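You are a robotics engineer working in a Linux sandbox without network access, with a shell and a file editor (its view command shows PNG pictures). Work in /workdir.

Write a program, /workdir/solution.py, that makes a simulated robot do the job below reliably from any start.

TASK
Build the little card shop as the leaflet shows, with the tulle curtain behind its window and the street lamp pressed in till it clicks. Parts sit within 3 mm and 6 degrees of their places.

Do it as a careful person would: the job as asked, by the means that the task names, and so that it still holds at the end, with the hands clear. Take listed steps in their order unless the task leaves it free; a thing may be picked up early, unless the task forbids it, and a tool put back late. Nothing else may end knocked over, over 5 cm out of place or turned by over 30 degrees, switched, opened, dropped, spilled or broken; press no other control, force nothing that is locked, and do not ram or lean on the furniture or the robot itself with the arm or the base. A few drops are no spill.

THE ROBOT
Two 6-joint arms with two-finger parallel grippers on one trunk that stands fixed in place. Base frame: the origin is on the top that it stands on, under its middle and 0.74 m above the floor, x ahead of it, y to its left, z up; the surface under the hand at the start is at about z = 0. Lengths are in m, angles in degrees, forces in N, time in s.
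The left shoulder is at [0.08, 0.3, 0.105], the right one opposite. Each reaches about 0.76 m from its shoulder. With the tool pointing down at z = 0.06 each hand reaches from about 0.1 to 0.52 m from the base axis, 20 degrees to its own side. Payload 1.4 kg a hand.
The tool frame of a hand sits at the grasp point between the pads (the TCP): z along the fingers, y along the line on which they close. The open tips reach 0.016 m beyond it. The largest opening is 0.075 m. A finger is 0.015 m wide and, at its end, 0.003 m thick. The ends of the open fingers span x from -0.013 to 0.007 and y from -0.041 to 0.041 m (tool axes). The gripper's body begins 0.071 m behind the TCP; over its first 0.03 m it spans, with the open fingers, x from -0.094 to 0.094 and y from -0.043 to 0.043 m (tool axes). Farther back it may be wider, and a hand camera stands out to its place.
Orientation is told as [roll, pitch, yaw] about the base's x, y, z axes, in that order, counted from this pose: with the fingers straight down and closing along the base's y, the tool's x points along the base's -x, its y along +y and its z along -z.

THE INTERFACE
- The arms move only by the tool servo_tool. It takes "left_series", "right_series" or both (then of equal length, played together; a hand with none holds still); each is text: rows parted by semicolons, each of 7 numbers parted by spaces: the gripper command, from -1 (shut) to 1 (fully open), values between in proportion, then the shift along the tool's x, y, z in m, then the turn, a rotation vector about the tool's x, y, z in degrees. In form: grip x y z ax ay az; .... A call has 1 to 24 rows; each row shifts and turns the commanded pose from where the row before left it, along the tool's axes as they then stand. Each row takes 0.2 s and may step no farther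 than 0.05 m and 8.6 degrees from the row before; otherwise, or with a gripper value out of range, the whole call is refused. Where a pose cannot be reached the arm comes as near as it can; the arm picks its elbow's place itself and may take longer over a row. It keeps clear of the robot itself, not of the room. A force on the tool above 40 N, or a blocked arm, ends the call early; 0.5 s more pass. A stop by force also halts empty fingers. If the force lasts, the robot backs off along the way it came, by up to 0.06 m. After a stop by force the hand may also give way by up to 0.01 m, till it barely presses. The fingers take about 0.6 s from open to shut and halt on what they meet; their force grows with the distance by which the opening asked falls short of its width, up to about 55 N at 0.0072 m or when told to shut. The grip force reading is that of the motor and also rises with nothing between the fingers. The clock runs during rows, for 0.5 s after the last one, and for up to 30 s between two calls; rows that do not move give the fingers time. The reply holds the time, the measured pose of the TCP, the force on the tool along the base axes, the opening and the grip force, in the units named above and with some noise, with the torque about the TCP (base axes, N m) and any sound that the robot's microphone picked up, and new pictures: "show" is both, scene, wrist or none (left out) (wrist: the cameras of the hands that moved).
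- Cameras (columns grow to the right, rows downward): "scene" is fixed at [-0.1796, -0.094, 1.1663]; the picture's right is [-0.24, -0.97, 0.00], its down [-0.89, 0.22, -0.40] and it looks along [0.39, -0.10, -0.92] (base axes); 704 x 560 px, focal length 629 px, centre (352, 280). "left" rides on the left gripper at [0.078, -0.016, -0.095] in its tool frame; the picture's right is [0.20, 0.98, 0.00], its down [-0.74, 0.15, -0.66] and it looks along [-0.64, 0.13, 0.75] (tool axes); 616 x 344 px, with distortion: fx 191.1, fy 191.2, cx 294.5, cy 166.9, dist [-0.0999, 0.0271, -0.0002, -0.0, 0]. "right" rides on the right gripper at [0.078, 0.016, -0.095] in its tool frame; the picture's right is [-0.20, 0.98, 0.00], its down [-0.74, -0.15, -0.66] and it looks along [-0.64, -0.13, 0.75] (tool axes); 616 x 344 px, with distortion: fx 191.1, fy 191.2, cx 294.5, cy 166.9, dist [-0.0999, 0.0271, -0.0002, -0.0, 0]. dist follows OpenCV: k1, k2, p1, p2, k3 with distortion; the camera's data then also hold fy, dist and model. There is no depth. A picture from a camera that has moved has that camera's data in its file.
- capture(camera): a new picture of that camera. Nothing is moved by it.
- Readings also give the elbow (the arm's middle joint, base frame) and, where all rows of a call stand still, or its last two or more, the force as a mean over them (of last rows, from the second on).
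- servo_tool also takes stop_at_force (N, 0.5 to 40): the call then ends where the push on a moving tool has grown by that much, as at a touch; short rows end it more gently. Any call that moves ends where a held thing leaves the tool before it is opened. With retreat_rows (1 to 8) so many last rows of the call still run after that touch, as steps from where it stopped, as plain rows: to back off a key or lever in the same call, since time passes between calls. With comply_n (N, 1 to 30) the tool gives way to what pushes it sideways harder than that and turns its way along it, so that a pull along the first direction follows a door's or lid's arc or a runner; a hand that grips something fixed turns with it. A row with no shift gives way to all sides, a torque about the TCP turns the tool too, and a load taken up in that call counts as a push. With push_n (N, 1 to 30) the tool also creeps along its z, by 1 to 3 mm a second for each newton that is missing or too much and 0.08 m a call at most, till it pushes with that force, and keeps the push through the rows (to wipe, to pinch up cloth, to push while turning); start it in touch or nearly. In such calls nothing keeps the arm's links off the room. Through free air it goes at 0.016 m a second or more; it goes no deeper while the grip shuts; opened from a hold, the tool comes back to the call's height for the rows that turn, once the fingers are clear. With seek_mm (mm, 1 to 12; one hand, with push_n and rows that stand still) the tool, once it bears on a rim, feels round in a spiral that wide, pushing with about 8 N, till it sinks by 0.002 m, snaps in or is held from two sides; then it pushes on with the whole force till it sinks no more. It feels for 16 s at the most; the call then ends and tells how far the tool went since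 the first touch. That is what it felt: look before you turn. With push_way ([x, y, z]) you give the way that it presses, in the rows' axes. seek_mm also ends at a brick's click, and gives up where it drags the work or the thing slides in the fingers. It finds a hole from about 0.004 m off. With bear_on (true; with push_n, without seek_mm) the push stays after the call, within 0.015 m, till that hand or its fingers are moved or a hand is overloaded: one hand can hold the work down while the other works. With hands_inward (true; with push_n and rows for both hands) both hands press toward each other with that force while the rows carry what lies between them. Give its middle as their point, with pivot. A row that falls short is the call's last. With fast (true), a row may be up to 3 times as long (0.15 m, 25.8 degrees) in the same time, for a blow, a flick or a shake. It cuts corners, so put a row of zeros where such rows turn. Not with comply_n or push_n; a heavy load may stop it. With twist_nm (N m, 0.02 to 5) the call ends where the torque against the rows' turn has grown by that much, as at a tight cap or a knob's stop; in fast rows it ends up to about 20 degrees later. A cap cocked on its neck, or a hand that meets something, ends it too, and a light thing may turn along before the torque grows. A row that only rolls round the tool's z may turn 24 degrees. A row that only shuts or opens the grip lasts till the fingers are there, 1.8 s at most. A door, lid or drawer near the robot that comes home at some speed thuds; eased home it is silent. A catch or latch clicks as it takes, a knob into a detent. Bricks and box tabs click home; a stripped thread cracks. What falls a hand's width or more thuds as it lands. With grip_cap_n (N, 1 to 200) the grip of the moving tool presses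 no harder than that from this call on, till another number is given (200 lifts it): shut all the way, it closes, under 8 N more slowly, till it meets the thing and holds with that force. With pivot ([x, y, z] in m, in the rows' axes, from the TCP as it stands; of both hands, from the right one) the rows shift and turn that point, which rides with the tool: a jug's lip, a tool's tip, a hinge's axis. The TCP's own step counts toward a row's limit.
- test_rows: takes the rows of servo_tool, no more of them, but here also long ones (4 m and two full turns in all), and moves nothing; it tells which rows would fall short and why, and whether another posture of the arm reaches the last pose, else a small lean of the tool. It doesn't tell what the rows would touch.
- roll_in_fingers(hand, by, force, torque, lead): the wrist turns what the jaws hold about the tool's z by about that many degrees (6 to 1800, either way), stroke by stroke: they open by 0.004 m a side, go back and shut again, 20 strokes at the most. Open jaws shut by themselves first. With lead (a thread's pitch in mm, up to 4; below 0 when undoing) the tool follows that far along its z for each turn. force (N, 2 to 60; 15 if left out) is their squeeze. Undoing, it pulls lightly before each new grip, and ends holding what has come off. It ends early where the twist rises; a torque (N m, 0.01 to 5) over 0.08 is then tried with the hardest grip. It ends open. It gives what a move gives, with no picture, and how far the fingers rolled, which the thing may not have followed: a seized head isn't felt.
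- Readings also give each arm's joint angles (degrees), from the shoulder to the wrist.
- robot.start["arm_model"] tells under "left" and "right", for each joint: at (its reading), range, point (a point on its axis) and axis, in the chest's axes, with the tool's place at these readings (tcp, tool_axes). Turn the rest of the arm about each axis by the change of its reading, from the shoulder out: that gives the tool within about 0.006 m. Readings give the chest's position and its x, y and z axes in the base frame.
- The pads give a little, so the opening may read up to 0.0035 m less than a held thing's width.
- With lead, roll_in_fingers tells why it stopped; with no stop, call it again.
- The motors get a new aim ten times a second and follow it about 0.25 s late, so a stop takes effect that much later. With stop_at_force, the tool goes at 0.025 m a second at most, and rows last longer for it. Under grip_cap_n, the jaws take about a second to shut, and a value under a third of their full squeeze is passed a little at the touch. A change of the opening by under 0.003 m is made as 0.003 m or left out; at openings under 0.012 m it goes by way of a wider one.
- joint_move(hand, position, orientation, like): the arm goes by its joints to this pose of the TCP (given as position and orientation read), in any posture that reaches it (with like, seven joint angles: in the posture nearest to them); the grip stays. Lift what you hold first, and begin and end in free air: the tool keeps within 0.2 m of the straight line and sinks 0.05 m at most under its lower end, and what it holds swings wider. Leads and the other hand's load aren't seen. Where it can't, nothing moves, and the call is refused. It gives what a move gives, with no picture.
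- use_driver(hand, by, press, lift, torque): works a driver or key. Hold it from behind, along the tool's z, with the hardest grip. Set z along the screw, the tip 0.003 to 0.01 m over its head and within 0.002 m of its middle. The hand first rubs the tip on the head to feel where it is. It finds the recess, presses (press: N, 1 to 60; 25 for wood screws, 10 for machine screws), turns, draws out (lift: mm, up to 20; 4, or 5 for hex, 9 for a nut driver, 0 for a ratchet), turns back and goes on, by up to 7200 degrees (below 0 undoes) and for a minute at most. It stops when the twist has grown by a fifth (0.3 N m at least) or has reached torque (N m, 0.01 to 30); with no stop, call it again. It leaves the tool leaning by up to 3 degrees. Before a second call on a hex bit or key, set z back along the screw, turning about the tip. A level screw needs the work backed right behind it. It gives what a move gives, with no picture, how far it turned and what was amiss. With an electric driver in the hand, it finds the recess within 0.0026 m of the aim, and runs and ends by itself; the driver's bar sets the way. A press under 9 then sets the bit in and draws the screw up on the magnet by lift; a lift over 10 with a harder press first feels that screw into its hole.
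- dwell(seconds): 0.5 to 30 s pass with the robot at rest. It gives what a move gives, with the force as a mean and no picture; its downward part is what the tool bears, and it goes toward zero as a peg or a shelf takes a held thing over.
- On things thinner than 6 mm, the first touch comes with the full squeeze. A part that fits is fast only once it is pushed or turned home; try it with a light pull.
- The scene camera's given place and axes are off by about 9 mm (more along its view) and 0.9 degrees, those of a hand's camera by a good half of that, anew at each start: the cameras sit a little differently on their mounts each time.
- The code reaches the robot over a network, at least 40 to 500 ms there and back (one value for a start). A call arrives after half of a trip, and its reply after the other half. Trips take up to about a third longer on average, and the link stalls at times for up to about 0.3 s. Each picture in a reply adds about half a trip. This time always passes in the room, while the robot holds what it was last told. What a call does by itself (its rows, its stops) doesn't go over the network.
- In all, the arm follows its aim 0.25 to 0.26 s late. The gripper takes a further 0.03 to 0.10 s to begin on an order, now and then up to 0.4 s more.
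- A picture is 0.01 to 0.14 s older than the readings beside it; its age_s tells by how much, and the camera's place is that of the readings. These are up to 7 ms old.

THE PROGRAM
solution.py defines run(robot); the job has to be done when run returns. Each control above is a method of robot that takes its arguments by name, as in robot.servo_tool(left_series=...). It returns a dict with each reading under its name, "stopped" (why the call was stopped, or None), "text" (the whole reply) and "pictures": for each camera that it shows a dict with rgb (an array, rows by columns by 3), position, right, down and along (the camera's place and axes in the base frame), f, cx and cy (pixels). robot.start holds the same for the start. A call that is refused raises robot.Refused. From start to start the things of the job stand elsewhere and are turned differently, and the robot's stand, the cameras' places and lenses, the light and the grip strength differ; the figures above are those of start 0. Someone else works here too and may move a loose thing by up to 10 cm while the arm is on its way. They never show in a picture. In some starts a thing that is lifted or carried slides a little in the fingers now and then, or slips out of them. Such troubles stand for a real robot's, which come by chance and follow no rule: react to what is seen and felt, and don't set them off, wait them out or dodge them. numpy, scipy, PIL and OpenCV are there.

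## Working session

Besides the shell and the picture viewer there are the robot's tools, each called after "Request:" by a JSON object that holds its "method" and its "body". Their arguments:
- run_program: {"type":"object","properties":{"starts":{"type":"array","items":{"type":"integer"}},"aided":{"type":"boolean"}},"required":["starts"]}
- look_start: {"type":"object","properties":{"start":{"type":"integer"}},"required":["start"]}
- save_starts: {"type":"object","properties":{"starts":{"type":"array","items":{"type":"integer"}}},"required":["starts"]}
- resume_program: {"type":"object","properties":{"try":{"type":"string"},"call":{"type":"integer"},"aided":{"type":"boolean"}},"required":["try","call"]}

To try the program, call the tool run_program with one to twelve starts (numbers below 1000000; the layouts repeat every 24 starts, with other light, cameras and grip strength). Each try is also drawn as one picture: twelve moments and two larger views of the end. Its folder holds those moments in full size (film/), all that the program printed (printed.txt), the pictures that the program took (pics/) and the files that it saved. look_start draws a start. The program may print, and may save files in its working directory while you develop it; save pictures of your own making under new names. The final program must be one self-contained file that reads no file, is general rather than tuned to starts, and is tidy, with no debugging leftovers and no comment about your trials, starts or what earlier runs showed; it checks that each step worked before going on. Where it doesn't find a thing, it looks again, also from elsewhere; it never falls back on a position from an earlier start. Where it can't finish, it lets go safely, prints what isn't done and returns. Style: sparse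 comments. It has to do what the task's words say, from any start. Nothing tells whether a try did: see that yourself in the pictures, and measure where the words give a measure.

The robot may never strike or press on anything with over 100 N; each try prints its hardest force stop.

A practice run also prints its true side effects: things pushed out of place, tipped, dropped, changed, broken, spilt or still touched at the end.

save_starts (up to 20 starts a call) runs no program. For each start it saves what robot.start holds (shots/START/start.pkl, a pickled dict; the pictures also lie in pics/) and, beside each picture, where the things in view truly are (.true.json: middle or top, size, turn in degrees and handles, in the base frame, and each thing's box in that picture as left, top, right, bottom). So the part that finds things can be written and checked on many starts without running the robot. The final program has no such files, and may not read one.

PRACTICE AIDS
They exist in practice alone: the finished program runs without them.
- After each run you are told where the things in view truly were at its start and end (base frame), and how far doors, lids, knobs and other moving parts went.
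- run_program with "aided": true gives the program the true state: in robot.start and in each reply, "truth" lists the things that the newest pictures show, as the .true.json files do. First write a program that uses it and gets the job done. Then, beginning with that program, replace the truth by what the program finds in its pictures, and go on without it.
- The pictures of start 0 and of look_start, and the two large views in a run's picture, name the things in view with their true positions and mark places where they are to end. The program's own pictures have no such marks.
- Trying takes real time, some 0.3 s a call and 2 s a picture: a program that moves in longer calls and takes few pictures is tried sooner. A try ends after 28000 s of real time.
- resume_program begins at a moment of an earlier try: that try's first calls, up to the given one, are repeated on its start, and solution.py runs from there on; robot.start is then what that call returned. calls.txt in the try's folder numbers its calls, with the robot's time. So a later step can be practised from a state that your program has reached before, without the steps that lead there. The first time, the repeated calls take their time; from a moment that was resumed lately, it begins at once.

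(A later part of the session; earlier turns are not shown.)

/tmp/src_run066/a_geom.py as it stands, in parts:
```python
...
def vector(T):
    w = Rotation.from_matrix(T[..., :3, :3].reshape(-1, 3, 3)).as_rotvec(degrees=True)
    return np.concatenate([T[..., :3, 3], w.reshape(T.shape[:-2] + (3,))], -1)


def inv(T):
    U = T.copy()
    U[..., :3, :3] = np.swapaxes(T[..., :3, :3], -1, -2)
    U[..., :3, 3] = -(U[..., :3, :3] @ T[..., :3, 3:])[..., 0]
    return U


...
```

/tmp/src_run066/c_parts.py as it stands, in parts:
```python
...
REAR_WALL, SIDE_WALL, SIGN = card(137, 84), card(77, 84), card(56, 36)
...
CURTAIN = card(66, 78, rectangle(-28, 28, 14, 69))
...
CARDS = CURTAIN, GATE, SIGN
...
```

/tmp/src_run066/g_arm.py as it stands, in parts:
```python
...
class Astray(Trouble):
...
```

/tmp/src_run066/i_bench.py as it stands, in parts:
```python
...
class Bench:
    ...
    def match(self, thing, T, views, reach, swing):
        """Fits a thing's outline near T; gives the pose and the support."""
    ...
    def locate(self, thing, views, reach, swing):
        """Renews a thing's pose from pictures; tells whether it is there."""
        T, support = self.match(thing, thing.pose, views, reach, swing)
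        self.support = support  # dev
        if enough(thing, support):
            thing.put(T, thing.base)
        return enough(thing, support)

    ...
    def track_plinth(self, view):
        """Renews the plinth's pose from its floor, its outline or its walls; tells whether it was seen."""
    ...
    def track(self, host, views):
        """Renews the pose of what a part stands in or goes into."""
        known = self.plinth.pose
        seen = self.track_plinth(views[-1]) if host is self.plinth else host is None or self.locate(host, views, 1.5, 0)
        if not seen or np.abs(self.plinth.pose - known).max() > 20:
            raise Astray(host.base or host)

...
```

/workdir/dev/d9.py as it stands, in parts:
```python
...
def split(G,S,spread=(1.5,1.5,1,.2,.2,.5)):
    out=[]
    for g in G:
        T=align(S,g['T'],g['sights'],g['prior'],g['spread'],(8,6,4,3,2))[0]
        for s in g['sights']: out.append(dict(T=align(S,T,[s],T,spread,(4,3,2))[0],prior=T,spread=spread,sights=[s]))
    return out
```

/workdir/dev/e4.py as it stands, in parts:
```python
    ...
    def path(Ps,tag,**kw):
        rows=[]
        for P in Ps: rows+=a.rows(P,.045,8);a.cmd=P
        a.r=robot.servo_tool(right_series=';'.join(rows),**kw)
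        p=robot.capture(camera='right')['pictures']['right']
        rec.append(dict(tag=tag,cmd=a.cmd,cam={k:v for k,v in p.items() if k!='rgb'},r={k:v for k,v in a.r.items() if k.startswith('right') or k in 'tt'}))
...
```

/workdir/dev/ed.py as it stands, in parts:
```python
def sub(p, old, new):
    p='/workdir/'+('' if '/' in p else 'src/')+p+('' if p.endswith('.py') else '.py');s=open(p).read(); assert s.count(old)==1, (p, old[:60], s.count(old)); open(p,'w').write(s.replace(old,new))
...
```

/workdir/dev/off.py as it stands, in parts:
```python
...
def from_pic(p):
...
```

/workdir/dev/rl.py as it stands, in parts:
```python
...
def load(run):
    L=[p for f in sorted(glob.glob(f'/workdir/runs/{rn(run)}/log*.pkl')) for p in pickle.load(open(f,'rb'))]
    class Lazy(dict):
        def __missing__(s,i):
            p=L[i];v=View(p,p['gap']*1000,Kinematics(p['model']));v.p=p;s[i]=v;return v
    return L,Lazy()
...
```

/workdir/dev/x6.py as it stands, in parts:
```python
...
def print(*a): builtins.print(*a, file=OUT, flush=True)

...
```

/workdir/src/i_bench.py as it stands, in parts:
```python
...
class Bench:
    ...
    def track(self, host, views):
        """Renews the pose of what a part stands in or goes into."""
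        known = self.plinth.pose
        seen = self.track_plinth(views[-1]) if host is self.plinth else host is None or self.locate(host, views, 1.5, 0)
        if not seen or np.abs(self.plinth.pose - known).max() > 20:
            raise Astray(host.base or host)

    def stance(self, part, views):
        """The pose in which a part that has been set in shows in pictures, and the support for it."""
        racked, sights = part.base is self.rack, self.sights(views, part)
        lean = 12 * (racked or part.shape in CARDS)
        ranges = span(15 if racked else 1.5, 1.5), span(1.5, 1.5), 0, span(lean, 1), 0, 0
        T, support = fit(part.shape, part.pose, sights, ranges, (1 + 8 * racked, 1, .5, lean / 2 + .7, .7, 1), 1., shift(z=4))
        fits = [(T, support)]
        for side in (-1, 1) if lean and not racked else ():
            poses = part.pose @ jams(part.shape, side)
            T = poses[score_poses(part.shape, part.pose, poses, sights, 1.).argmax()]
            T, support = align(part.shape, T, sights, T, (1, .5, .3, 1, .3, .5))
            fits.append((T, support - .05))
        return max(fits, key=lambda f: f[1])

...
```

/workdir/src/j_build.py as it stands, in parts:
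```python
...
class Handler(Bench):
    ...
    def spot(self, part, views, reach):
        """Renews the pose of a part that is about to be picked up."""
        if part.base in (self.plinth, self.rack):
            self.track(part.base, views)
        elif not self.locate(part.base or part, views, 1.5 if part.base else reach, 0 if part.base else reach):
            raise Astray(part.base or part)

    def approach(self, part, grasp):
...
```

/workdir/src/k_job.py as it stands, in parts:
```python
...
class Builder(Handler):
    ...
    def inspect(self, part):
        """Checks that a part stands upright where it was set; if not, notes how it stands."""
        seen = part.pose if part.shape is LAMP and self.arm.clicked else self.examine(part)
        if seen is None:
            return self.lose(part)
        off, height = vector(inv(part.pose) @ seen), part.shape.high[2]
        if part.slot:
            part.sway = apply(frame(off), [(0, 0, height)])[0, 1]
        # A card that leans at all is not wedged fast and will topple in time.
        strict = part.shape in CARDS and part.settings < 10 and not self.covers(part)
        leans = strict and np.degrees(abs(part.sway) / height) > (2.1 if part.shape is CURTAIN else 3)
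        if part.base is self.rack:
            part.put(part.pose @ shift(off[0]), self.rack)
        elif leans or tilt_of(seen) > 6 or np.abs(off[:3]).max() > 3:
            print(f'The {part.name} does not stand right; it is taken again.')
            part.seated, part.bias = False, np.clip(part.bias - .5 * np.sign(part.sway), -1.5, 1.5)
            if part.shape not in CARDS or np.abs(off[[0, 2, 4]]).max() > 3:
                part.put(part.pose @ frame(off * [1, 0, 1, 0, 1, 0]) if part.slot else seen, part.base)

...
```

```bash
cd /workdir && cat > dev/tmp/h4.py <<'E'
import re,numpy as np
for name,h in(('gate',68),('curtain',78)):
    a=[];H=[];N=[]
    for l in open('/tmp/%s.txt'%name):
        m=re.match(r'(\S+) t (\d+) (\d+) \[(.*?)\] host \[(.*?)\] (\S+)',l)
        if m: a.append([int(m[2]),int(m[3])]+[float(x) for x in m[4].split()]);H.append([float(x) for x in m[5].split()]+[float(m[6])]);N.append(m[1])
    a=np.array(a);H=np.array(H);print(name,len(a),'host sd',H.std(0).round(2),'mean',H.mean(0).round(2),'min support',np.sort(H[:,4])[:5])
    for j in range(4):
        s,y,t,yaw,sw=a[:,2+5*j:7+5*j].T;k=a[:,0]<8;good=a[:,0]<=1;bad=a[:,0]>=3
        for nm,e in(('tilt',abs(t)),('sway',np.degrees(abs(sw)/h))):
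            print(j,nm,'support %.2f'%s.mean(),'rms %.2f'%np.sqrt(((e-a[:,0])[k]**2).mean()),'good',np.percentile(e[good],[90,97,100]).round(1),'bad',np.sort(e[bad])[:8].round(1))
E
python dev/tmp/h4.py
```

```text
gate 147 host sd [0.81 0.74 0.41 0.29 0.07] mean [-0.14 -0.08 -0.11 -0.03  0.61] min support [0.38 0.46 0.47 0.47 0.48]
0 tilt support 0.55 rms 1.11 good [1.6 2.2 9.9] bad [ 4.6 10.4 11.  11. ]
0 sway support 0.55 rms 1.17 good [1.8 2.3 9.4] bad [ 5.   9.4  9.5 10.2]
1 tilt support 0.55 rms 1.11 good [1.8 2.9 8.7] bad [ 4.9 10.4 11.  11.1]
1 sway support 0.55 rms 1.17 good [1.9 2.5 8.3] bad [ 5.6  9.4  9.7 10.2]
2 tilt support 0.56 rms 1.01 good [1.5 2.8 8.8] bad [ 4.7 10.6 11.  11.1]
2 sway support 0.56 rms 0.86 good [1.1 2.  8.3] bad [ 4.6 10.  10.2 10.4]
3 tilt support 0.56 rms 0.99 good [1.2 2.2 9.7] bad [ 4.7 10.7 10.9 11.1]
3 sway support 0.56 rms 0.90 good [1.2 1.9 9.1] bad [ 4.6 10.  10.2 10.4]
curtain 232 host sd [0.85 0.78 0.38 0.52 0.07] mean [-0.    0.03 -0.19 -0.11  0.6 ] min support [0.37 0.39 0.4  0.44 0.45]
0 tilt support 0.66 rms 0.91 good [1.6 2.  3.7] bad [0.7 2.5 2.6 2.7 2.9 3.2 3.5 3.6]
0 sway support 0.66 rms 0.65 good [1.2 1.8 2.7] bad [2.4 2.9 2.9 3.2 3.7 3.9 4.1 4.2]
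1 tilt support 0.66 rms 1.14 good [ 1.7  2.2 10.6] bad [0.7 2.5 2.6 2.7 2.9 3.2 3.4 3.6]
1 sway support 0.66 rms 0.93 good [ 1.2  2.  10.1] bad [2.4 2.9 2.9 3.2 3.7 3.9 4.1 4.2]
2 tilt support 0.66 rms 1.13 good [1.6 2.6 9. ] bad [2.3 2.3 2.4 2.7 2.8 3.3 3.5 3.7]
2 sway support 0.66 rms 0.73 good [1.  1.5 9.6] bad [2.6 2.9 3.1 3.5 3.7 3.7 3.8 4.1]
3 tilt support 0.66 rms 0.88 good [1.2 1.7 9. ] bad [2.4 2.5 2.8 2.9 3.3 3.4 3.5 3.7]
3 sway support 0.66 rms 0.72 good [1.  1.5 9.6] bad [2.6 2.9 3.1 3.5 3.7 3.7 3.8 4.2]
```

```bash
cd /workdir && cat > dev/tmp/h5.py <<'E'
import sys;sys.path.insert(0,'/workdir/dev')
from off import *
import re,os
rows=[]
for f in sorted(glob.glob('/workdir/runs/06[04-9]*/dev.txt')):
    L=None;on=False
    for l in open(f):
        on|=l.startswith('== chimney')
        m=re.match(r'   locate roof (\d+) ([\d.]+)',l)
        if not m or not on: continue
        if L is None: L,V=load(f.split('/')[3])
        N=int(m[1])
        if N>=len(L): continue
        b=from_pic(L[N]);roof=b.by['roof']
        if not roof.seated: continue
        A,sa=b.match(roof,roof.pose,[V[N]],1.5,0);B,sb=b.match(roof,roof.pose,[V[N]],3,2.5)
        d=vector(inv(A)@B);rows.append([sa,sb,*d])
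        if abs(d[:3]).max()>1 or sa<.5: print(f.split('/')[3],N,'%.2f %.2f'%(sa,sb),d.round(1))
a=np.array(rows);print(len(a),a.mean(0),a.std(0))
E
timeout 570 python dev/tmp/h5.py
```

```text
064_start84 201 0.51 0.67 [0.1 0.9 1.1 0.1 0.3 1.4]
065_start102 219 0.36 0.63 [ 0.   0.4 -0.6  0.2 -0.4 -1.9]
065_start102 221 0.40 0.74 [ 0.2  0.  -0.4 -0.1 -0.4 -2.1]
065_start102 222 0.39 0.60 [ 0.2  0.4  0.   0.4 -0.3 -1.2]
066_start104 191 0.36 0.66 [-1.1  1.6  1.8  0.4  0.   2.7]
066_start104 193 0.44 0.76 [0.  0.2 0.3 0.9 0.2 2.3]
066_start108 181 0.51 0.63 [ 0.2  1.3  1.7  0.  -0.   1.7]
066_start108 182 0.49 0.61 [ 0.1  1.2  2.1 -0.1 -0.1  1.6]
066_start108 183 0.50 0.60 [ 0.1  1.4  2.2  0.  -0.1  1.4]
066_start108 192 0.47 0.68 [-0.1 -0.2  1.9 -0.1  0.2 -1.3]
234 [ 0.72  0.73 -0.01  0.02  0.06  0.01 -0.    0.01] [0.09 0.07 0.09 0.22 0.31 0.09 0.07 0.42]
```

```bash
cd /workdir && python - <<'E'
import sys;sys.path.insert(0,'dev')
from ed import *
sub('j_build',"""        if part.base in (self.plinth, self.rack):
            self.track(part.base, views)
        elif not self.locate(part.base or part, views, 1.5 if part.base else reach, 0 if part.base else reach):
            raise Astray(part.base or part)
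""","""        if part.base:
            self.track(part.base, views)
        elif not self.locate(part, views, reach, reach):
            raise Astray(part)
""")
sub('i_bench',"""        known = self.plinth.pose
        seen = self.track_plinth(views[-1]) if host is self.plinth else host is None or self.locate(host, views, 1.5, 0)
        if not seen or np.abs(self.plinth.pose - known).max() > 20:
            raise Astray(host.base or host)
""","""        known = self.plinth.pose
        if host is self.plinth:
            seen = self.track_plinth(views[-1]) and np.abs(self.plinth.pose - known).max() < 20
        else:
            seen = host is None or self.locate(host, views, *(1.5, 0) if host is self.rack else (3, 2.5))
        if not seen:
            raise Astray(host.base or host)
""")
sub('i_bench',"""        racked, sights = part.base is self.rack, self.sights(views, part)
        lean = 12 * (racked or part.shape in CARDS)
""","""        racked = part.base is self.rack
        if part.shape in CARDS and not racked:
            # Wedging a card turns what it stands in.
            self.locate(part.base, views, *(1.5, 1) if part.base is self.plinth else (3, 2.5))
        sights, lean = self.sights(views, part), 12 * (racked or part.shape in CARDS)
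""")
sub('k_job',"(2.1 if part.shape is CURTAIN else 3)","(3.2 if part.shape is SIGN else 2.1)")
E
./mk.sh dev/hook.py dev/x6.py; cat src/g_arm.py
```

```text
2310 solution.py


# ---------------------------------------------------------------- motion

LAG = np.array([.2, .45, .42, .27, .4, .33])
FOLDED = np.array([0, 10, 70, 80, 90, 0.])
MOST_SAG = np.array([.6, 2, 3, 1.5, .6, .6])
STIFFNESS = np.array([80, 80, 80, 40, 10, 10.])
SIDESTEPS = np.vstack([(0, 0)] + [circle(r, 0, sides=10)[:, :2] for r in (7, 15, 25, 36)])


class Trouble(Exception):
    """A step did not go as it should."""


class NoWay(Trouble):
    """A motion could not be planned."""


class Astray(Trouble):
    def __init__(self, thing):
        super().__init__(f'the {thing.name} is not where it was')
        self.thing = thing


def servo_rows(path, opening):
    poses = MOTORS.pose(path)
    return ['%.4f %.6f %.6f %.6f %.4f %.4f %.4f' % (min(opening / 37.5 - 1, 1), *v[:3] / 1000, *v[3:])
            for v in vector(inv(poses[:-1]) @ poses[1:])]


class Arm:
    """The right arm; q is what its motors read and aim what they were last told.

    clicked tells whether the lamp has been heard to snap in, and not to pop out since.
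    """

    def __init__(self, robot):
        self.robot, self.model, self.clicked = robot, Kinematics(USUAL), False
        self.note(robot.start)
        self.aim, self.opening = self.q, self.gap
        self.sag, self.in_step = np.array([0, .45, -.5, .2, 0, 0]), False

    def note(self, reply):
        roll, pitch, yaw = reply['right_orientation']
        self.q = MOTORS.joints(shift(*np.asarray(reply['right_position']) * 1000) @ turn('z', yaw)
                               @ turn('y', pitch) @ turn('x', roll) @ DOWN)
        self.gap, self.reply = max(reply['right_finger_gap'] * 1000, 0), reply
        for sound in re.findall(r'\b(snap|click|pop)', reply.get('text', '')):
            self.clicked = sound != 'pop'

    @property
    def pose(self):
        return self.model.pose(self.q)

    def send(self, path, **options):
        """Plays joint angles as rows, with more rows between those far apart; tells whether all were reached."""
        aims, reached = [self.aim], True
        for q in np.reshape(path, (-1, 6)):
            step = vector(inv(MOTORS.pose(aims[-1])) @ MOTORS.pose(q))
            size = max(np.linalg.norm(step[:3]) / 32, np.linalg.norm(step[3:]) / 7,
                       np.abs(q - aims[-1]).max() / 8)
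            aims.extend(np.linspace(aims[-1], q, int(size) + 2)[1:])
        rows = servo_rows(aims, self.opening)
        for i in range(0, len(rows), 24):
            self.note(self.robot.servo_tool(right_series=';'.join(rows[i:i + 24]), **options))
            if self.reply['stopped']:
                self.aim, self.in_step = self.q, False
                row = re.search(r'row (\d+).*left the tool', self.reply['stopped'])
                if row and self.opening:
                    # Open fingers that only leant on a thing have lost nothing.
                    return self.send(aims[i + int(row[1]):], **options)
                raise Trouble(self.reply['stopped'])
            reached &= 'out of reach' not in self.reply['text']
        self.aim, self.in_step = (aims[-1], self.in_step) if reached else (self.q - self.sag, False)
        return reached

    def go(self, path, free=True, **options):
        """Follows a path, allowing for each joint's sag and friction; in free air it learns the sag."""
        path = np.reshape(path, (-1, 6))
        steps = np.diff(np.vstack([self.q, path]), axis=0)
        if self.send(path - self.sag + LAG * np.clip(steps / .12, -1, 1), **options) and free:
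            self.learn(self.q - path[-1], .6 * (np.abs(steps[-1]) > .4))
        if free and np.linalg.norm(self.pose[:3, 3] - self.model.pose(path[-1])[:3, 3]) > 18:
            self.in_step = False
            raise Trouble('the hand did not get where it was sent')

    def falls_short(self, route, way, margin):
        """Asks the robot whether its own body comes within a margin of barring a way at the end of a route."""
        route, hands = route[np.linspace(0, len(route) - 1, 10).astype(int)], self.model.pose(way[-14:])
        hands[:, :2, 3] += margin * unit(BASE[:2] - hands[:, :2, 3])
        rows = servo_rows(np.vstack([self.aim, route, self.model.joints(hands) - self.sag]), self.opening)
        text = self.robot.test_rows(right_series=';'.join(rows))['text']
        return any(int(row) > len(route) for row in re.findall(r'\d+', text.split('(')[0]))

    def learn(self, error, gain):
        """Adds to the sag, but not what a nearly straight elbow makes of a tiny error in reach."""
        straight = np.clip((60 - self.q[2]) / 20, 0, 1)
        error = error - straight * error[2] * np.array([0, -.5, 1, -.5, 0, 0])
        self.sag = np.clip(self.sag + gain * error, -MOST_SAG, MOST_SAG)

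    def nudge(self, step):
        """Moves some joints by a little, each with a run-up, while friction holds the others."""
        q, moved = self.q + step, step != 0
        rest = np.where(moved, q - self.sag, self.aim)
        self.send(rest + moved * (LAG * np.c_[[-1, -1, 1, 1, 0]] - np.c_[[.5, .5, 0, 0, 0]]))
        self.learn(self.q - q, .4 * moved)

    def ease(self):
        """Takes the strain off the joints."""
        self.send(self.q - self.sag)

    def dip(self, angle):
        """Turns the shoulder alone, which lowers or raises the hand along a known arc."""
        aim = np.tile(self.aim, (3, 1))
        aim[:, 1] = self.q[1] - self.sag[1] + np.sign(angle) * LAG[1] + angle * np.array([.4, .8, 1])
        self.send(aim)

    def press(self, point, force):
        """Bears straight down with a force at a frame fixed to the tool."""
        down = -(self.pose @ point)[2, :3]
        turns = np.degrees(np.degrees(force * down @ self.model.jacobian(self.q, point)[:3] / 1000) / STIFFNESS)
        self.send(np.linspace(self.aim, self.q - self.sag + turns + LAG * np.clip(turns, -1, 1), 4)[1:])

    def set_aim(self):
        """Ties the servo's aim, which creeps over many rows, to a known pose; for free air only."""
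        aim = self.q - self.sag
        T = MOTORS.pose(aim)
        angles = Rotation.from_matrix((T @ DOWN)[:3, :3]).as_euler('xyz', degrees=True)
        with contextlib.suppress(self.robot.Refused):
            self.note(self.robot.joint_move(hand='right', position=(T[:3, 3] / 1000).tolist(),
                                            orientation=angles.tolist(), like=self.reply['right_joint angles']))
            self.aim, self.in_step = aim, True

    def fingers(self, opening):
        self.opening = opening
        self.send(self.aim, grip_cap_n=200)

    def slacken(self):
        """Holds on with hardly any force."""
        self.send([self.aim] * 4, grip_cap_n=1)

    def look(self):
        return View(self.robot.capture(camera='right')['pictures']['right'], self.gap, self.model)


def within_reach(model, hands, pivots, most):
    """Leans poses outward about the pivots by as little as the joints allow.

    Gives the joint angles (NaN where no lean will do) and the lean.
    """
    angles = np.arange(0, most + .1, .4)
    wrist = (hands @ inv(WRIST_TO_TCP))[..., :3, 3] - BASE
    hinge = shift(*np.moveaxis(pivots, -1, 0)) @ turn('z', np.degrees(np.arctan2(wrist[..., 1], wrist[..., 0])))
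    q = model.joints(hinge[..., None, :, :] @ turn('y', -angles) @ (inv(hinge) @ hands)[..., None, :, :])
    ok = model.room(q) > 1
    first = ok.argmax(-1)
    q = np.take_along_axis(q, first[..., None, None], -2)[..., 0, :]
    return np.where(ok.any(-1)[..., None], q, np.nan), angles[first]


def straight(a, b, step=8.):
    """Poses from a (left out) to b."""
    v = vector(inv(a) @ b)
    n = int(max(np.linalg.norm(v[:3]) / step, np.linalg.norm(v[3:]) / step * 2)) + 1
    return a @ frame(np.linspace(0, 1, n + 1)[1:, None] * v)


class Space:
    """Knows what stands in the way of the hand and its load."""

    def __init__(self, model, obstacles, gap, load=None):
        self.model, self.obstacles = model, obstacles + [(ROOM, np.eye(4))]
        self.bodies = [(hand_shape(round(gap)), np.eye(4)), (CAMERA, np.eye(4))] + ([load] if load else [])
        self.corners = np.vstack([apply(T, shape.corners) for shape, T in self.bodies])

    def height(self, hands):
        return apply(hands, self.corners)[..., 2].min(-1)

    def from_foot(self, q):
        """How far the hand is from the arm's foot, and its camera from the upper arm."""
        shoulder, *_, hands = MOTORS.links(q)
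        x, y, _ = apply(inv(shoulder) @ hands, [(75, 20, -126)])[:, 0].T
        return np.min([np.hypot(x - 22, y) - 29] + [separation(shape, hands @ T, [(ARM_FOOT, EYE)])
                                                    for shape, T in self.bodies if shape is not CAMERA], 0)

    def clearance(self, q):
        q = np.reshape(q, (-1, 6))
        shoulder, elbow, forearm, hands = self.model.links(q)
        out = [separation(shape, hands @ T, self.obstacles) for shape, T in self.bodies] + [self.from_foot(q)]
        bones = np.concatenate([apply(shoulder, grid([0], [0], range(100, 265, 40))),
                                apply(elbow, grid(range(0, 245, 40), [0], [50])),
                                forearm[:, None, :3, 3]], 1)
        out += [shape.distance(apply(inv(T), bones), 65).min(1) - 35 for shape, T in self.obstacles]
        return np.min(out, 0)

    def clearance_between(self, a, b):
        """The least clearance on each of the ways from joint angles a to b."""
        return self.clearance(np.linspace(a, b, 5)[1:]).reshape(4, -1).min(0)

    def column(self, q, ceiling):
        """Joint angles that lift the hand from q till all of it is over the ceiling.

        It steps aside where the joints or the arm's foot do not let it go straight up.
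        """
        path, T = [q], self.model.pose(q)
        foot = self.corners[apply(T, self.corners)[:, 2].argmin()]
        while self.height(T) < ceiling:
            ways = shift(*SIDESTEPS.T, min(15, ceiling + 1 - self.height(T))) @ T
            q, lean = within_reach(self.model, ways, apply(ways, [foot])[:, 0], 10)
            k = np.flatnonzero(np.isfinite(q).all(1))
            if not len(k) or len(path) > 20:
                raise NoWay('no way up for the hand')
            if k[0] or lean[0] > 3 or self.from_foot(q[:1])[0] < 30:
                cost = ((SIDESTEPS[k] ** 2).sum(1) / 200 + lean[k] / 3 - self.from_foot(q[k]) / 4
                        + 20 * np.exp(-self.clearance_between(path[-1], q[k]) / 2.5))
                k = k[cost.argsort()]
            path.append(q[k[0]])
            T = self.model.pose(path[-1])

    def route(self, a, b, ceiling):
        """Joint angles from a to b, with the forearm raised so as to pass over everything."""
        need = min(self.clearance([a, b]).min(), 25) - 1
        floor = min(self.height(self.model.pose([a, b])).min(), ceiling) - 1
        direct = np.linspace(a, b, int(np.abs(b - a).max() / 6) + 2)
        bow = (np.sin(np.linspace(0, np.pi, len(direct)))[:, None] ** .6).round(6)
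        paths = [direct - bow * [0, shoulder, elbow - shoulder * .7, 0, 0, 0]
                 for elbow, shoulder in sorted(grid(range(0, 41, 4), range(0, 31, 10)).tolist(), key=sum)]
        high = [np.r_[q[0], FOLDED[1:5], q[5]] for q in (a, b)]
        paths.append(np.vstack([np.linspace(*leg, 12) for leg in zip([a] + high, high + [b])]))
        for q in paths:
            if (self.model.room(q[1:]).min() > min(self.model.room(a), 0)
                    and self.height(self.model.pose(q)).min() > floor and self.clearance(q).min() > need):
                return q[1:]
        raise NoWay('no free way for the arm')
```

Request:
{"method": "run_program", "body": {"starts": [112,113,114,115,116,117,118,119], "aided": true}}

```text
start 112: the program ran to its end; ended at 1257 s after 860 calls; force stops 0; side effects: none; picture: runs/067_start112/film.png
truly, at the start (base frame, m): shop plinth middle [0.332, -0.299, 0.051], turned -14.0 degrees; striped rear wall middle [0.422, -0.092, 0.048], turned -95.0 degrees; short side wall middle [0.251, -0.117, 0.048], turned -95.0 degrees; short side wall middle [0.314, -0.043, 0.048], turned -95.0 degrees; shop front wall middle [0.366, -0.087, 0.048], turned -95.0 degrees; tulle curtain middle [0.195, -0.113, 0.045], turned -95.0 degrees; arched gate middle [0.202, -0.023, 0.04], turned -95.0 degrees; little dress form middle [0.101, -0.535, 0.035], turned 69.0 degrees; little shop counter middle [0.161, -0.373, 0.017], turned -172.0 degrees; little rose pot middle [0.217, -0.511, 0.016], turned 149.0 degrees; little rose pot middle [0.039, -0.577, 0.016], turned 21.0 degrees; lattice roof middle [0.394, -0.521, 0.023], turned -85.0 degrees; roof sign middle [0.257, -0.033, 0.024], turned -95.0 degrees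; brick chimney middle [0.037, -0.47, 0.017], turned 79.0 degrees; little street lamp middle [0.372, -0.637, 0.038], turned 81.0 degrees; blue house page middle [0.37, 0.345, 0.005], turned -92.0 degrees
truly, at the end (base frame, m): shop plinth middle [0.332, -0.299, 0.051], turned -14.0 degrees; striped rear wall middle [0.346, -0.238, 0.058], turned 166.0 degrees; shop front wall middle [0.327, -0.32, 0.058], turned -14.0 degrees; tulle curtain middle [0.355, -0.312, 0.047], turned 166.0 degrees; arched gate middle [0.286, -0.327, 0.042], turned 167.0 degrees; little dress form middle [0.36, -0.291, 0.043], turned -170.0 degrees; little shop counter middle [0.306, -0.258, 0.025], turned 166.0 degrees; little rose pot middle [0.363, -0.365, 0.024], turned 60.0 degrees; little rose pot middle [0.324, -0.356, 0.024], turned 143.0 degrees; lattice roof middle [0.337, -0.279, 0.118], turned -15.0 degrees; roof sign middle [0.322, -0.275, 0.149], turned 164.0 degrees; brick chimney middle [0.37, -0.288, 0.148], turned 75.0 degrees; little street lamp middle [0.24, -0.338, 0.046], turned -78.0 degrees; blue house page middle [0.37, 0.345, 0.005], turned -92.0 degrees; brass thumb nut middle [0.27, 0.18, 0.006], turned 90.0 degrees; shop-front cover middle [0.218, 0.3, 0.006], turned -88.0 degrees

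start 113: the program ran to its end; ended at 1227 s after 700 calls; force stops 0; side effects: none; picture: runs/067_start113/film.png
truly, at the start (base frame, m): shop plinth middle [0.279, -0.433, 0.051], turned -88.0 degrees; striped rear wall middle [0.432, -0.193, 0.048], turned -90.0 degrees; short side wall middle [0.264, -0.232, 0.048], turned -90.0 degrees; short side wall middle [0.321, -0.153, 0.048], turned -90.0 degrees; shop front wall middle [0.377, -0.193, 0.048], turned -90.0 degrees; tulle curtain middle [0.208, -0.232, 0.045], turned -90.0 degrees; arched gate middle [0.207, -0.142, 0.04], turned -90.0 degrees; little dress form middle [0.115, -0.422, 0.035], turned -75.0 degrees; little shop counter middle [0.177, -0.658, 0.017], turned 44.0 degrees; little rose pot middle [0.438, -0.411, 0.016], turned -67.0 degrees; little rose pot middle [0.249, -0.582, 0.016], turned -36.0 degrees; lattice roof middle [0.401, -0.667, 0.023], turned -101.0 degrees; roof sign middle [0.263, -0.147, 0.024], turned -90.0 degrees; brick chimney middle [0.167, -0.595, 0.017], turned -125.0 degrees; little street lamp middle [0.238, -0.68, 0.038], turned 68.0 degrees; blue house page middle [0.37, 0.245, 0.005], turned -92.0 degrees
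truly, at the end (base frame, m): shop plinth middle [0.279, -0.433, 0.051], turned -88.0 degrees; short side wall middle [0.301, -0.505, 0.058], turned -178.0 degrees; shop front wall middle [0.257, -0.434, 0.058], turned -88.0 degrees; tulle curtain middle [0.272, -0.459, 0.047], turned 91.0 degrees; arched gate middle [0.238, -0.396, 0.042], turned 93.0 degrees; little rose pot middle [0.221, -0.441, 0.024], turned 69.0 degrees; little rose pot middle [0.223, -0.481, 0.024], turned -49.0 degrees; lattice roof middle [0.299, -0.432, 0.118], turned -89.0 degrees; roof sign middle [0.298, -0.416, 0.149], turned -90.0 degrees; brick chimney middle [0.299, -0.467, 0.148], turned -89.0 degrees; little street lamp middle [0.216, -0.355, 0.046], turned -20.0 degrees; blue house page middle [0.37, 0.245, 0.005], turned -92.0 degrees; scrapbook leaflet middle [0.579, 0.38, 0.133], turned -90.0 degrees; back cover middle [0.23, 0.38, 0.035], turned -90.0 degrees; shop-front cover middle [0.218, 0.2, 0.006], turned -88.0 degrees; pink house page middle [0.37, 0.515, 0.005], turned -88.0 degrees

start 114: the program ran to its end; ended at 1346 s after 779 calls; force stops 0; side effects: none; picture: runs/067_start114/film.png
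truly, at the start (base frame, m): shop plinth middle [0.285, -0.32, 0.051], turned -90.0 degrees; striped rear wall middle [0.407, -0.09, 0.048], turned -90.0 degrees; short side wall middle [0.239, -0.129, 0.048], turned -90.0 degrees; short side wall middle [0.296, -0.049, 0.048], turned -90.0 degrees; shop front wall middle [0.351, -0.089, 0.048], turned -90.0 degrees; tulle curtain middle [0.183, -0.129, 0.045], turned -90.0 degrees; arched gate middle [0.182, -0.039, 0.04], turned -90.0 degrees; little dress form middle [0.415, -0.226, 0.035], turned -60.0 degrees; little shop counter middle [0.134, -0.439, 0.017], turned 119.0 degrees; little rose pot middle [0.102, -0.519, 0.016], turned 14.0 degrees; little rose pot middle [0.394, -0.332, 0.016], turned 5.0 degrees; lattice roof middle [0.371, -0.538, 0.023], turned -103.0 degrees; roof sign middle [0.238, -0.044, 0.024], turned -90.0 degrees; brick chimney middle [0.2, -0.638, 0.017], turned -88.0 degrees; little street lamp middle [0.204, -0.559, 0.038], turned 82.0 degrees; blue house page middle [0.37, 0.345, 0.005], turned -92.0 degrees
truly, at the end (base frame, m): shop plinth middle [0.286, -0.32, 0.051], turned -94.0 degrees; striped rear wall middle [0.348, -0.324, 0.058], turned 85.0 degrees; short side wall middle [0.301, -0.393, 0.058], turned 175.0 degrees; shop front wall middle [0.263, -0.318, 0.058], turned -94.0 degrees; arched gate middle [0.25, -0.279, 0.042], turned 87.0 degrees; little rose pot middle [0.227, -0.321, 0.024], turned 24.0 degrees; little rose pot middle [0.224, -0.361, 0.024], turned -134.0 degrees; lattice roof middle [0.306, -0.321, 0.118], turned -93.0 degrees; roof sign middle [0.307, -0.304, 0.149], turned -93.0 degrees; brick chimney middle [0.303, -0.355, 0.148],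 turned -4.0 degrees; little street lamp middle [0.232, -0.235, 0.046], turned -166.0 degrees; blue house page middle [0.37, 0.345, 0.005], turned -92.0 degrees; brass thumb nut middle [0.27, 0.18, 0.006], turned 90.0 degrees; shop-front cover middle [0.218, 0.3, 0.006], turned -88.0 degrees; wooden spacer bead middle [0.218, 0.19, 0.005], turned 90.0 degrees; brass thumb nut middle [0.27, 0.124, 0.006], turned 90.0 degrees

start 115: the program ran to its end; ended at 1117 s after 719 calls; force stops 0; side effects: none; picture: runs/067_start115/film.png
truly, at the start (base frame, m): shop plinth middle [0.258, -0.393, 0.051], turned -95.0 degrees; striped rear wall middle [0.437, -0.178, 0.048], turned -90.0 degrees; short side wall middle [0.269, -0.219, 0.048], turned -90.0 degrees; short side wall middle [0.324, -0.139, 0.048], turned -90.0 degrees; shop front wall middle [0.381, -0.179, 0.048], turned -90.0 degrees; tulle curtain middle [0.213, -0.22, 0.045], turned -90.0 degrees; arched gate middle [0.211, -0.13, 0.04], turned -90.0 degrees; little dress form middle [0.351, -0.535, 0.035], turned -87.0 degrees; little shop counter middle [0.08, -0.637, 0.017], turned 1.0 degrees; little rose pot middle [0.075, -0.446, 0.016], turned 72.0 degrees; little rose pot middle [0.22, -0.594, 0.016], turned 44.0 degrees; lattice roof middle [0.378, -0.708, 0.023], turned -112.0 degrees; roof sign middle [0.267, -0.134, 0.024], turned -90.0 degrees; brick chimney middle [0.398, -0.527, 0.017], turned -108.0 degrees; little street lamp middle [0.248, -0.757, 0.038], turned 56.0 degrees; blue house page middle [0.37, 0.245, 0.005], turned -92.0 degrees
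truly, at the end (base frame, m): shop plinth middle [0.258, -0.393, 0.051], turned -95.0 degrees; short side wall middle [0.271, -0.466, 0.058], turned 175.0 degrees; short side wall middle [0.285, -0.323, 0.058], turned 175.0 degrees; shop front wall middle [0.236, -0.391, 0.058], turned -95.0 degrees; tulle curtain middle [0.248, -0.418, 0.047], turned 84.0 degrees; arched gate middle [0.224, -0.351, 0.042], turned 86.0 degrees; little dress form middle [0.269, -0.42, 0.043], turned 107.0 degrees; little shop counter middle [0.295, -0.362, 0.025], turned -96.0 degrees; little rose pot middle [0.196, -0.433, 0.024], turned 97.0 degrees; little rose pot middle [0.2, -0.393, 0.024], turned -143.0 degrees; lattice roof middle [0.278, -0.395, 0.118], turned -96.0 degrees; roof sign middle [0.28, -0.379, 0.149], turned -97.0 degrees; brick chimney middle [0.274, -0.43, 0.148], turned -6.0 degrees; little street lamp middle [0.206, -0.308, 0.046], turned 127.0 degrees; blue house page middle [0.37, 0.245, 0.005], turned -92.0 degrees; scrapbook leaflet middle [0.579, 0.38, 0.133], turned -90.0 degrees

start 116: the program ran to its end; ended at 1113 s after 772 calls; force stops 0; side effects: none; picture: runs/067_start116/film.png
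truly, at the start (base frame, m): shop plinth middle [0.258, -0.311, 0.051], turned 70.0 degrees; striped rear wall middle [0.435, -0.075, 0.048], turned -90.0 degrees; short side wall middle [0.267, -0.115, 0.048], turned -90.0 degrees; short side wall middle [0.323, -0.035, 0.048], turned -90.0 degrees; shop front wall middle [0.379, -0.075, 0.048], turned -90.0 degrees; tulle curtain middle [0.211, -0.115, 0.045], turned -90.0 degrees; arched gate middle [0.21, -0.025, 0.04], turned -90.0 degrees; little dress form middle [0.205, -0.467, 0.035], turned 144.0 degrees; little shop counter middle [0.143, -0.487, 0.017], turned -103.0 degrees; little rose pot middle [0.428, -0.275, 0.016], turned 162.0 degrees; little rose pot middle [0.265, -0.654, 0.016], turned -98.0 degrees; lattice roof middle [0.386, -0.553, 0.023], turned -101.0 degrees; roof sign middle [0.266, -0.03, 0.024], turned -90.0 degrees; brick chimney middle [0.11, -0.573, 0.017], turned 64.0 degrees; little street lamp middle [0.245, -0.536, 0.038], turned 80.0 degrees; blue house page middle [0.37, 0.345, 0.005], turned -92.0 degrees
truly, at the end (base frame, m): shop plinth middle [0.257, -0.31, 0.051], turned 70.0 degrees; striped rear wall middle [0.198, -0.289, 0.058], turned -110.0 degrees; short side wall middle [0.262, -0.236, 0.058], turned 160.0 degrees; short side wall middle [0.214, -0.371, 0.058], turned 160.0 degrees; shop front wall middle [0.278, -0.317, 0.058], turned 70.0 degrees; tulle curtain middle [0.273, -0.289, 0.047], turned -111.0 degrees; arched gate middle [0.281, -0.36, 0.042], turned -109.0 degrees; little rose pot middle [0.327, -0.287, 0.024], turned -113.0 degrees; little rose pot middle [0.313, -0.325, 0.024], turned -132.0 degrees; lattice roof middle [0.238, -0.304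, 0.118], turned 69.0 degrees; roof sign middle [0.233, -0.318, 0.149], turned -112.0 degrees; brick chimney middle [0.251, -0.271, 0.148], turned 159.0 degrees; little street lamp middle [0.286, -0.406, 0.046], turned 34.0 degrees; blue house page middle [0.37, 0.345, 0.005], turned -92.0 degrees; brass thumb nut middle [0.27, 0.18, 0.006], turned 90.0 degrees; shop-front cover middle [0.218, 0.3, 0.006], turned -88.0 degrees

start 117: the program ran to its end; ended at 1184 s after 749 calls; force stops 0; side effects: none; picture: runs/067_start117/film.png
truly, at the start (base frame, m): shop plinth middle [0.324, -0.297, 0.051], turned -29.0 degrees; striped rear wall middle [0.435, -0.075, 0.048], turned -90.0 degrees; short side wall middle [0.267, -0.115, 0.048], turned -90.0 degrees; short side wall middle [0.323, -0.035, 0.048], turned -90.0 degrees; shop front wall middle [0.379, -0.075, 0.048], turned -90.0 degrees; tulle curtain middle [0.211, -0.115, 0.045], turned -90.0 degrees; arched gate middle [0.21, -0.025, 0.04], turned -90.0 degrees; little dress form middle [0.13, -0.427, 0.035], turned 17.0 degrees; little shop counter middle [0.19, -0.549, 0.017], turned 100.0 degrees; little rose pot middle [0.138, -0.532, 0.016], turned -159.0 degrees; little rose pot middle [0.188, -0.624, 0.016], turned 58.0 degrees; lattice roof middle [0.391, -0.582, 0.023], turned -106.0 degrees; roof sign middle [0.266, -0.03, 0.024], turned -90.0 degrees; brick chimney middle [0.243, -0.496, 0.017], turned 43.0 degrees; little street lamp middle [0.181, -0.496, 0.038], turned 113.0 degrees; blue house page middle [0.37, 0.345, 0.005], turned -92.0 degrees
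truly, at the end (base frame, m): shop plinth middle [0.324, -0.297, 0.051], turned -29.0 degrees; striped rear wall middle [0.354, -0.242, 0.058], turned 151.0 degrees; short side wall middle [0.272, -0.244, 0.058], turned -119.0 degrees; shop front wall middle [0.313, -0.316, 0.058], turned -29.0 degrees; tulle curtain middle [0.343, -0.316, 0.047], turned 152.0 degrees; arched gate middle [0.272, -0.312, 0.042], turned 150.0 degrees; little dress form middle [0.353, -0.297, 0.043], turned 122.0 degrees; little rose pot middle [0.336, -0.37, 0.024], turned -98.0 degrees; little rose pot middle [0.301, -0.35, 0.024], turned -60.0 degrees; lattice roof middle [0.333, -0.279, 0.118], turned -28.0 degrees; roof sign middle [0.319, -0.271, 0.149], turned 153.0 degrees; brick chimney middle [0.364, -0.295, 0.148], turned 62.0 degrees; little street lamp middle [0.225, -0.31, 0.046], turned 95.0 degrees; blue house page middle [0.37, 0.345, 0.005], turned -92.0 degrees; brass thumb nut middle [0.27, 0.18, 0.006], turned 90.0 degrees; shop-front cover middle [0.218, 0.3, 0.006], turned -88.0 degrees

start 118: the program ran to its end; ended at 1758 s after 1075 calls; force stops 0; side effects: none; picture: runs/067_start118/film.png
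truly, at the start (base frame, m): shop plinth middle [0.349, -0.503, 0.051], turned -67.0 degrees; striped rear wall middle [0.443, -0.27, 0.048], turned -91.0 degrees; short side wall middle [0.274, -0.308, 0.048], turned -91.0 degrees; short side wall middle [0.331, -0.229, 0.048], turned -91.0 degrees; shop front wall middle [0.387, -0.269, 0.048], turned -91.0 degrees; tulle curtain middle [0.218, -0.307, 0.045], turned -91.0 degrees; arched gate middle [0.218, -0.217, 0.04], turned -91.0 degrees; little dress form middle [0.173, -0.736, 0.035], turned 47.0 degrees; little shop counter middle [0.014, -0.796, 0.017], turned 36.0 degrees; little rose pot middle [0.107, -0.539, 0.016], turned 146.0 degrees; little rose pot middle [0.316, -0.863, 0.016], turned -178.0 degrees; lattice roof middle [0.361, -0.741, 0.023], turned -92.0 degrees; roof sign middle [0.274, -0.223, 0.024], turned -91.0 degrees; brick chimney middle [0.244, -0.685, 0.017], turned 101.0 degrees; little street lamp middle [0.146, -0.829, 0.038], turned 77.0 degrees; slotted panel stand middle [0.329, -0.269, 0.009], turned -91.0 degrees
truly, at the end (base frame, m): shop plinth middle [0.349, -0.502, 0.051], turned -68.0 degrees; short side wall middle [0.395, -0.562, 0.058], turned 22.0 degrees; short side wall middle [0.342, -0.428, 0.058], turned -158.0 degrees; shop front wall middle [0.329, -0.51, 0.058], turned -68.0 degrees; tulle curtain middle [0.351, -0.529, 0.047], turned 111.0 degrees; arched gate middle [0.299, -0.481, 0.042], turned 113.0 degrees; little dress form middle [0.371, -0.521, 0.043], turned -65.0 degrees; little rose pot middle [0.313, -0.566, 0.024], turned 139.0 degrees; little rose pot middle [0.298, -0.529, 0.024], turned -162.0 degrees; lattice roof middle [0.368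, -0.495, 0.118], turned -69.0 degrees; roof sign middle [0.362, -0.48, 0.149], turned 111.0 degrees; brick chimney middle [0.38, -0.528, 0.148], turned 111.0 degrees; little street lamp middle [0.264, -0.45, 0.046], turned 132.0 degrees; pink house page middle [0.37, 0.415, 0.005], turned -88.0 degrees; scrapbook leaflet middle [0.579, 0.28, 0.133], turned -90.0 degrees; blue house page middle [0.37, 0.145, 0.005], turned -92.0 degrees

start 119: the program ran to its end; ended at 1282 s after 808 calls; force stops 0; side effects: none; picture: runs/067_start119/film.png
truly, at the start (base frame, m): shop plinth middle [0.155, -0.528, 0.051], turned -172.0 degrees; striped rear wall middle [0.388, -0.267, 0.048], turned -87.0 degrees; short side wall middle [0.222, -0.314, 0.048], turned -87.0 degrees; short side wall middle [0.274, -0.232, 0.048], turned -87.0 degrees; shop front wall middle [0.332, -0.269, 0.048], turned -87.0 degrees; tulle curtain middle [0.166, -0.317, 0.045], turned -87.0 degrees; arched gate middle [0.16, -0.227, 0.04], turned -87.0 degrees; little dress form middle [0.053, -0.827, 0.035], turned 86.0 degrees; little shop counter middle [0.199, -0.827, 0.017], turned 60.0 degrees; little rose pot middle [0.363, -0.438, 0.016], turned 54.0 degrees; little rose pot middle [0.087, -0.754, 0.016], turned -105.0 degrees; lattice roof middle [0.38, -0.658, 0.023], turned -65.0 degrees; roof sign middle [0.216, -0.23, 0.024], turned -87.0 degrees; brick chimney middle [0.213, -0.75, 0.017], turned -115.0 degrees; little street lamp middle [0.26, -0.851, 0.038], turned 119.0 degrees; pink house page middle [0.37, 0.415, 0.005], turned -88.0 degrees
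truly, at the end (base frame, m): shop plinth middle [0.155, -0.528, 0.051], turned -172.0 degrees; short side wall middle [0.086, -0.557, 0.058], turned -82.0 degrees; short side wall middle [0.229, -0.538, 0.058], turned 98.0 degrees; shop front wall middle [0.151, -0.507, 0.058], turned -172.0 degrees; tulle curtain middle [0.128, -0.524, 0.047], turned 7.0 degrees; arched gate middle [0.187, -0.485, 0.042], turned 9.0 degrees; little rose pot middle [0.141, -0.472, 0.024], turned 48.0 degrees; little rose pot middle [0.102, -0.477, 0.024], turned 24.0 degrees; lattice roof middle [0.157, -0.548, 0.118], turned -173.0 degrees; roof sign middle [0.173, -0.547, 0.149], turned -174.0 degrees; brick chimney middle [0.122, -0.552, 0.148], turned -83.0 degrees; little street lamp middle [0.226, -0.458, 0.046], turned -83.0 degrees; pink house page middle [0.37, 0.415, 0.005], turned -88.0 degrees; scrapbook leaflet middle [0.579, 0.28, 0.133], turned -90.0 degrees; blue house page middle [0.37, 0.145, 0.005], turned -92.0 degrees; back cover middle [0.23, 0.28, 0.035], turned -90.0 degrees
```

```bash
cd /workdir; python dev/sum.py 067 | cut -c1-1200; cp -r src /tmp/src_run067
```

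```text
start112 right wall x4 | front wall x6 | T:left pot: the left pot is not where it was. | The shop is built. | t 1256.2 MB 378 cpu 61
start113 slid left pot[ 0. 0.5 -3.25] | The shop is built. | t 1226.1 MB 374 cpu 53
start114 BAD curtain [0, 7, 0] t11 | The curtain redo | BAD curtain [0, 6, 0] t11 | The curtain redo | slid front wall[ 0.25 1. -1. ] | The shop is built. | t 1345.0 MB 378 cpu 60
start115 T:right pot: the right pot is not where it was. | The shop is built. | t 1116.4 MB 380 cpu 56
start116 rear wall x4 | slid rear wall[ 0. 2.5 -4.5] | sign x4 | The shop is built. | t 1112.5 MB 391 cpu 50
start117 BAD curtain [0, 6, 0] t11 | The curtain redo | slid roof[ 0. 3.25 -1.5 ] | The shop is built. | t 1183.3 MB 375 cpu 57
start118 BAD curtain [0, 7, 0] t11 | The curtain redo | BAD curtain [-1, 6, 0] t11 | The curtain redo | BAD curtain [0, 6, 0] t11 | The curtain redo | BAD curtain [0, -7, 0] t11 | The curtain redo | slid right wall[-1. 4. -3.25] | T:left pot: the left pot is not where it was. | BAD left pot [-3, 4, -3] t27 | T:left pot: the left pot is not where it was. | T:roof: stopped in row 6 (right hand): the held thing left the tool; the commanded pose is | The shop is built. | t 1756.9 MB 527 cpu 88
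start119 curtain x10 | !the arm would meet the | The shop is built. | t 1281.2 MB 386 cpu 56
```

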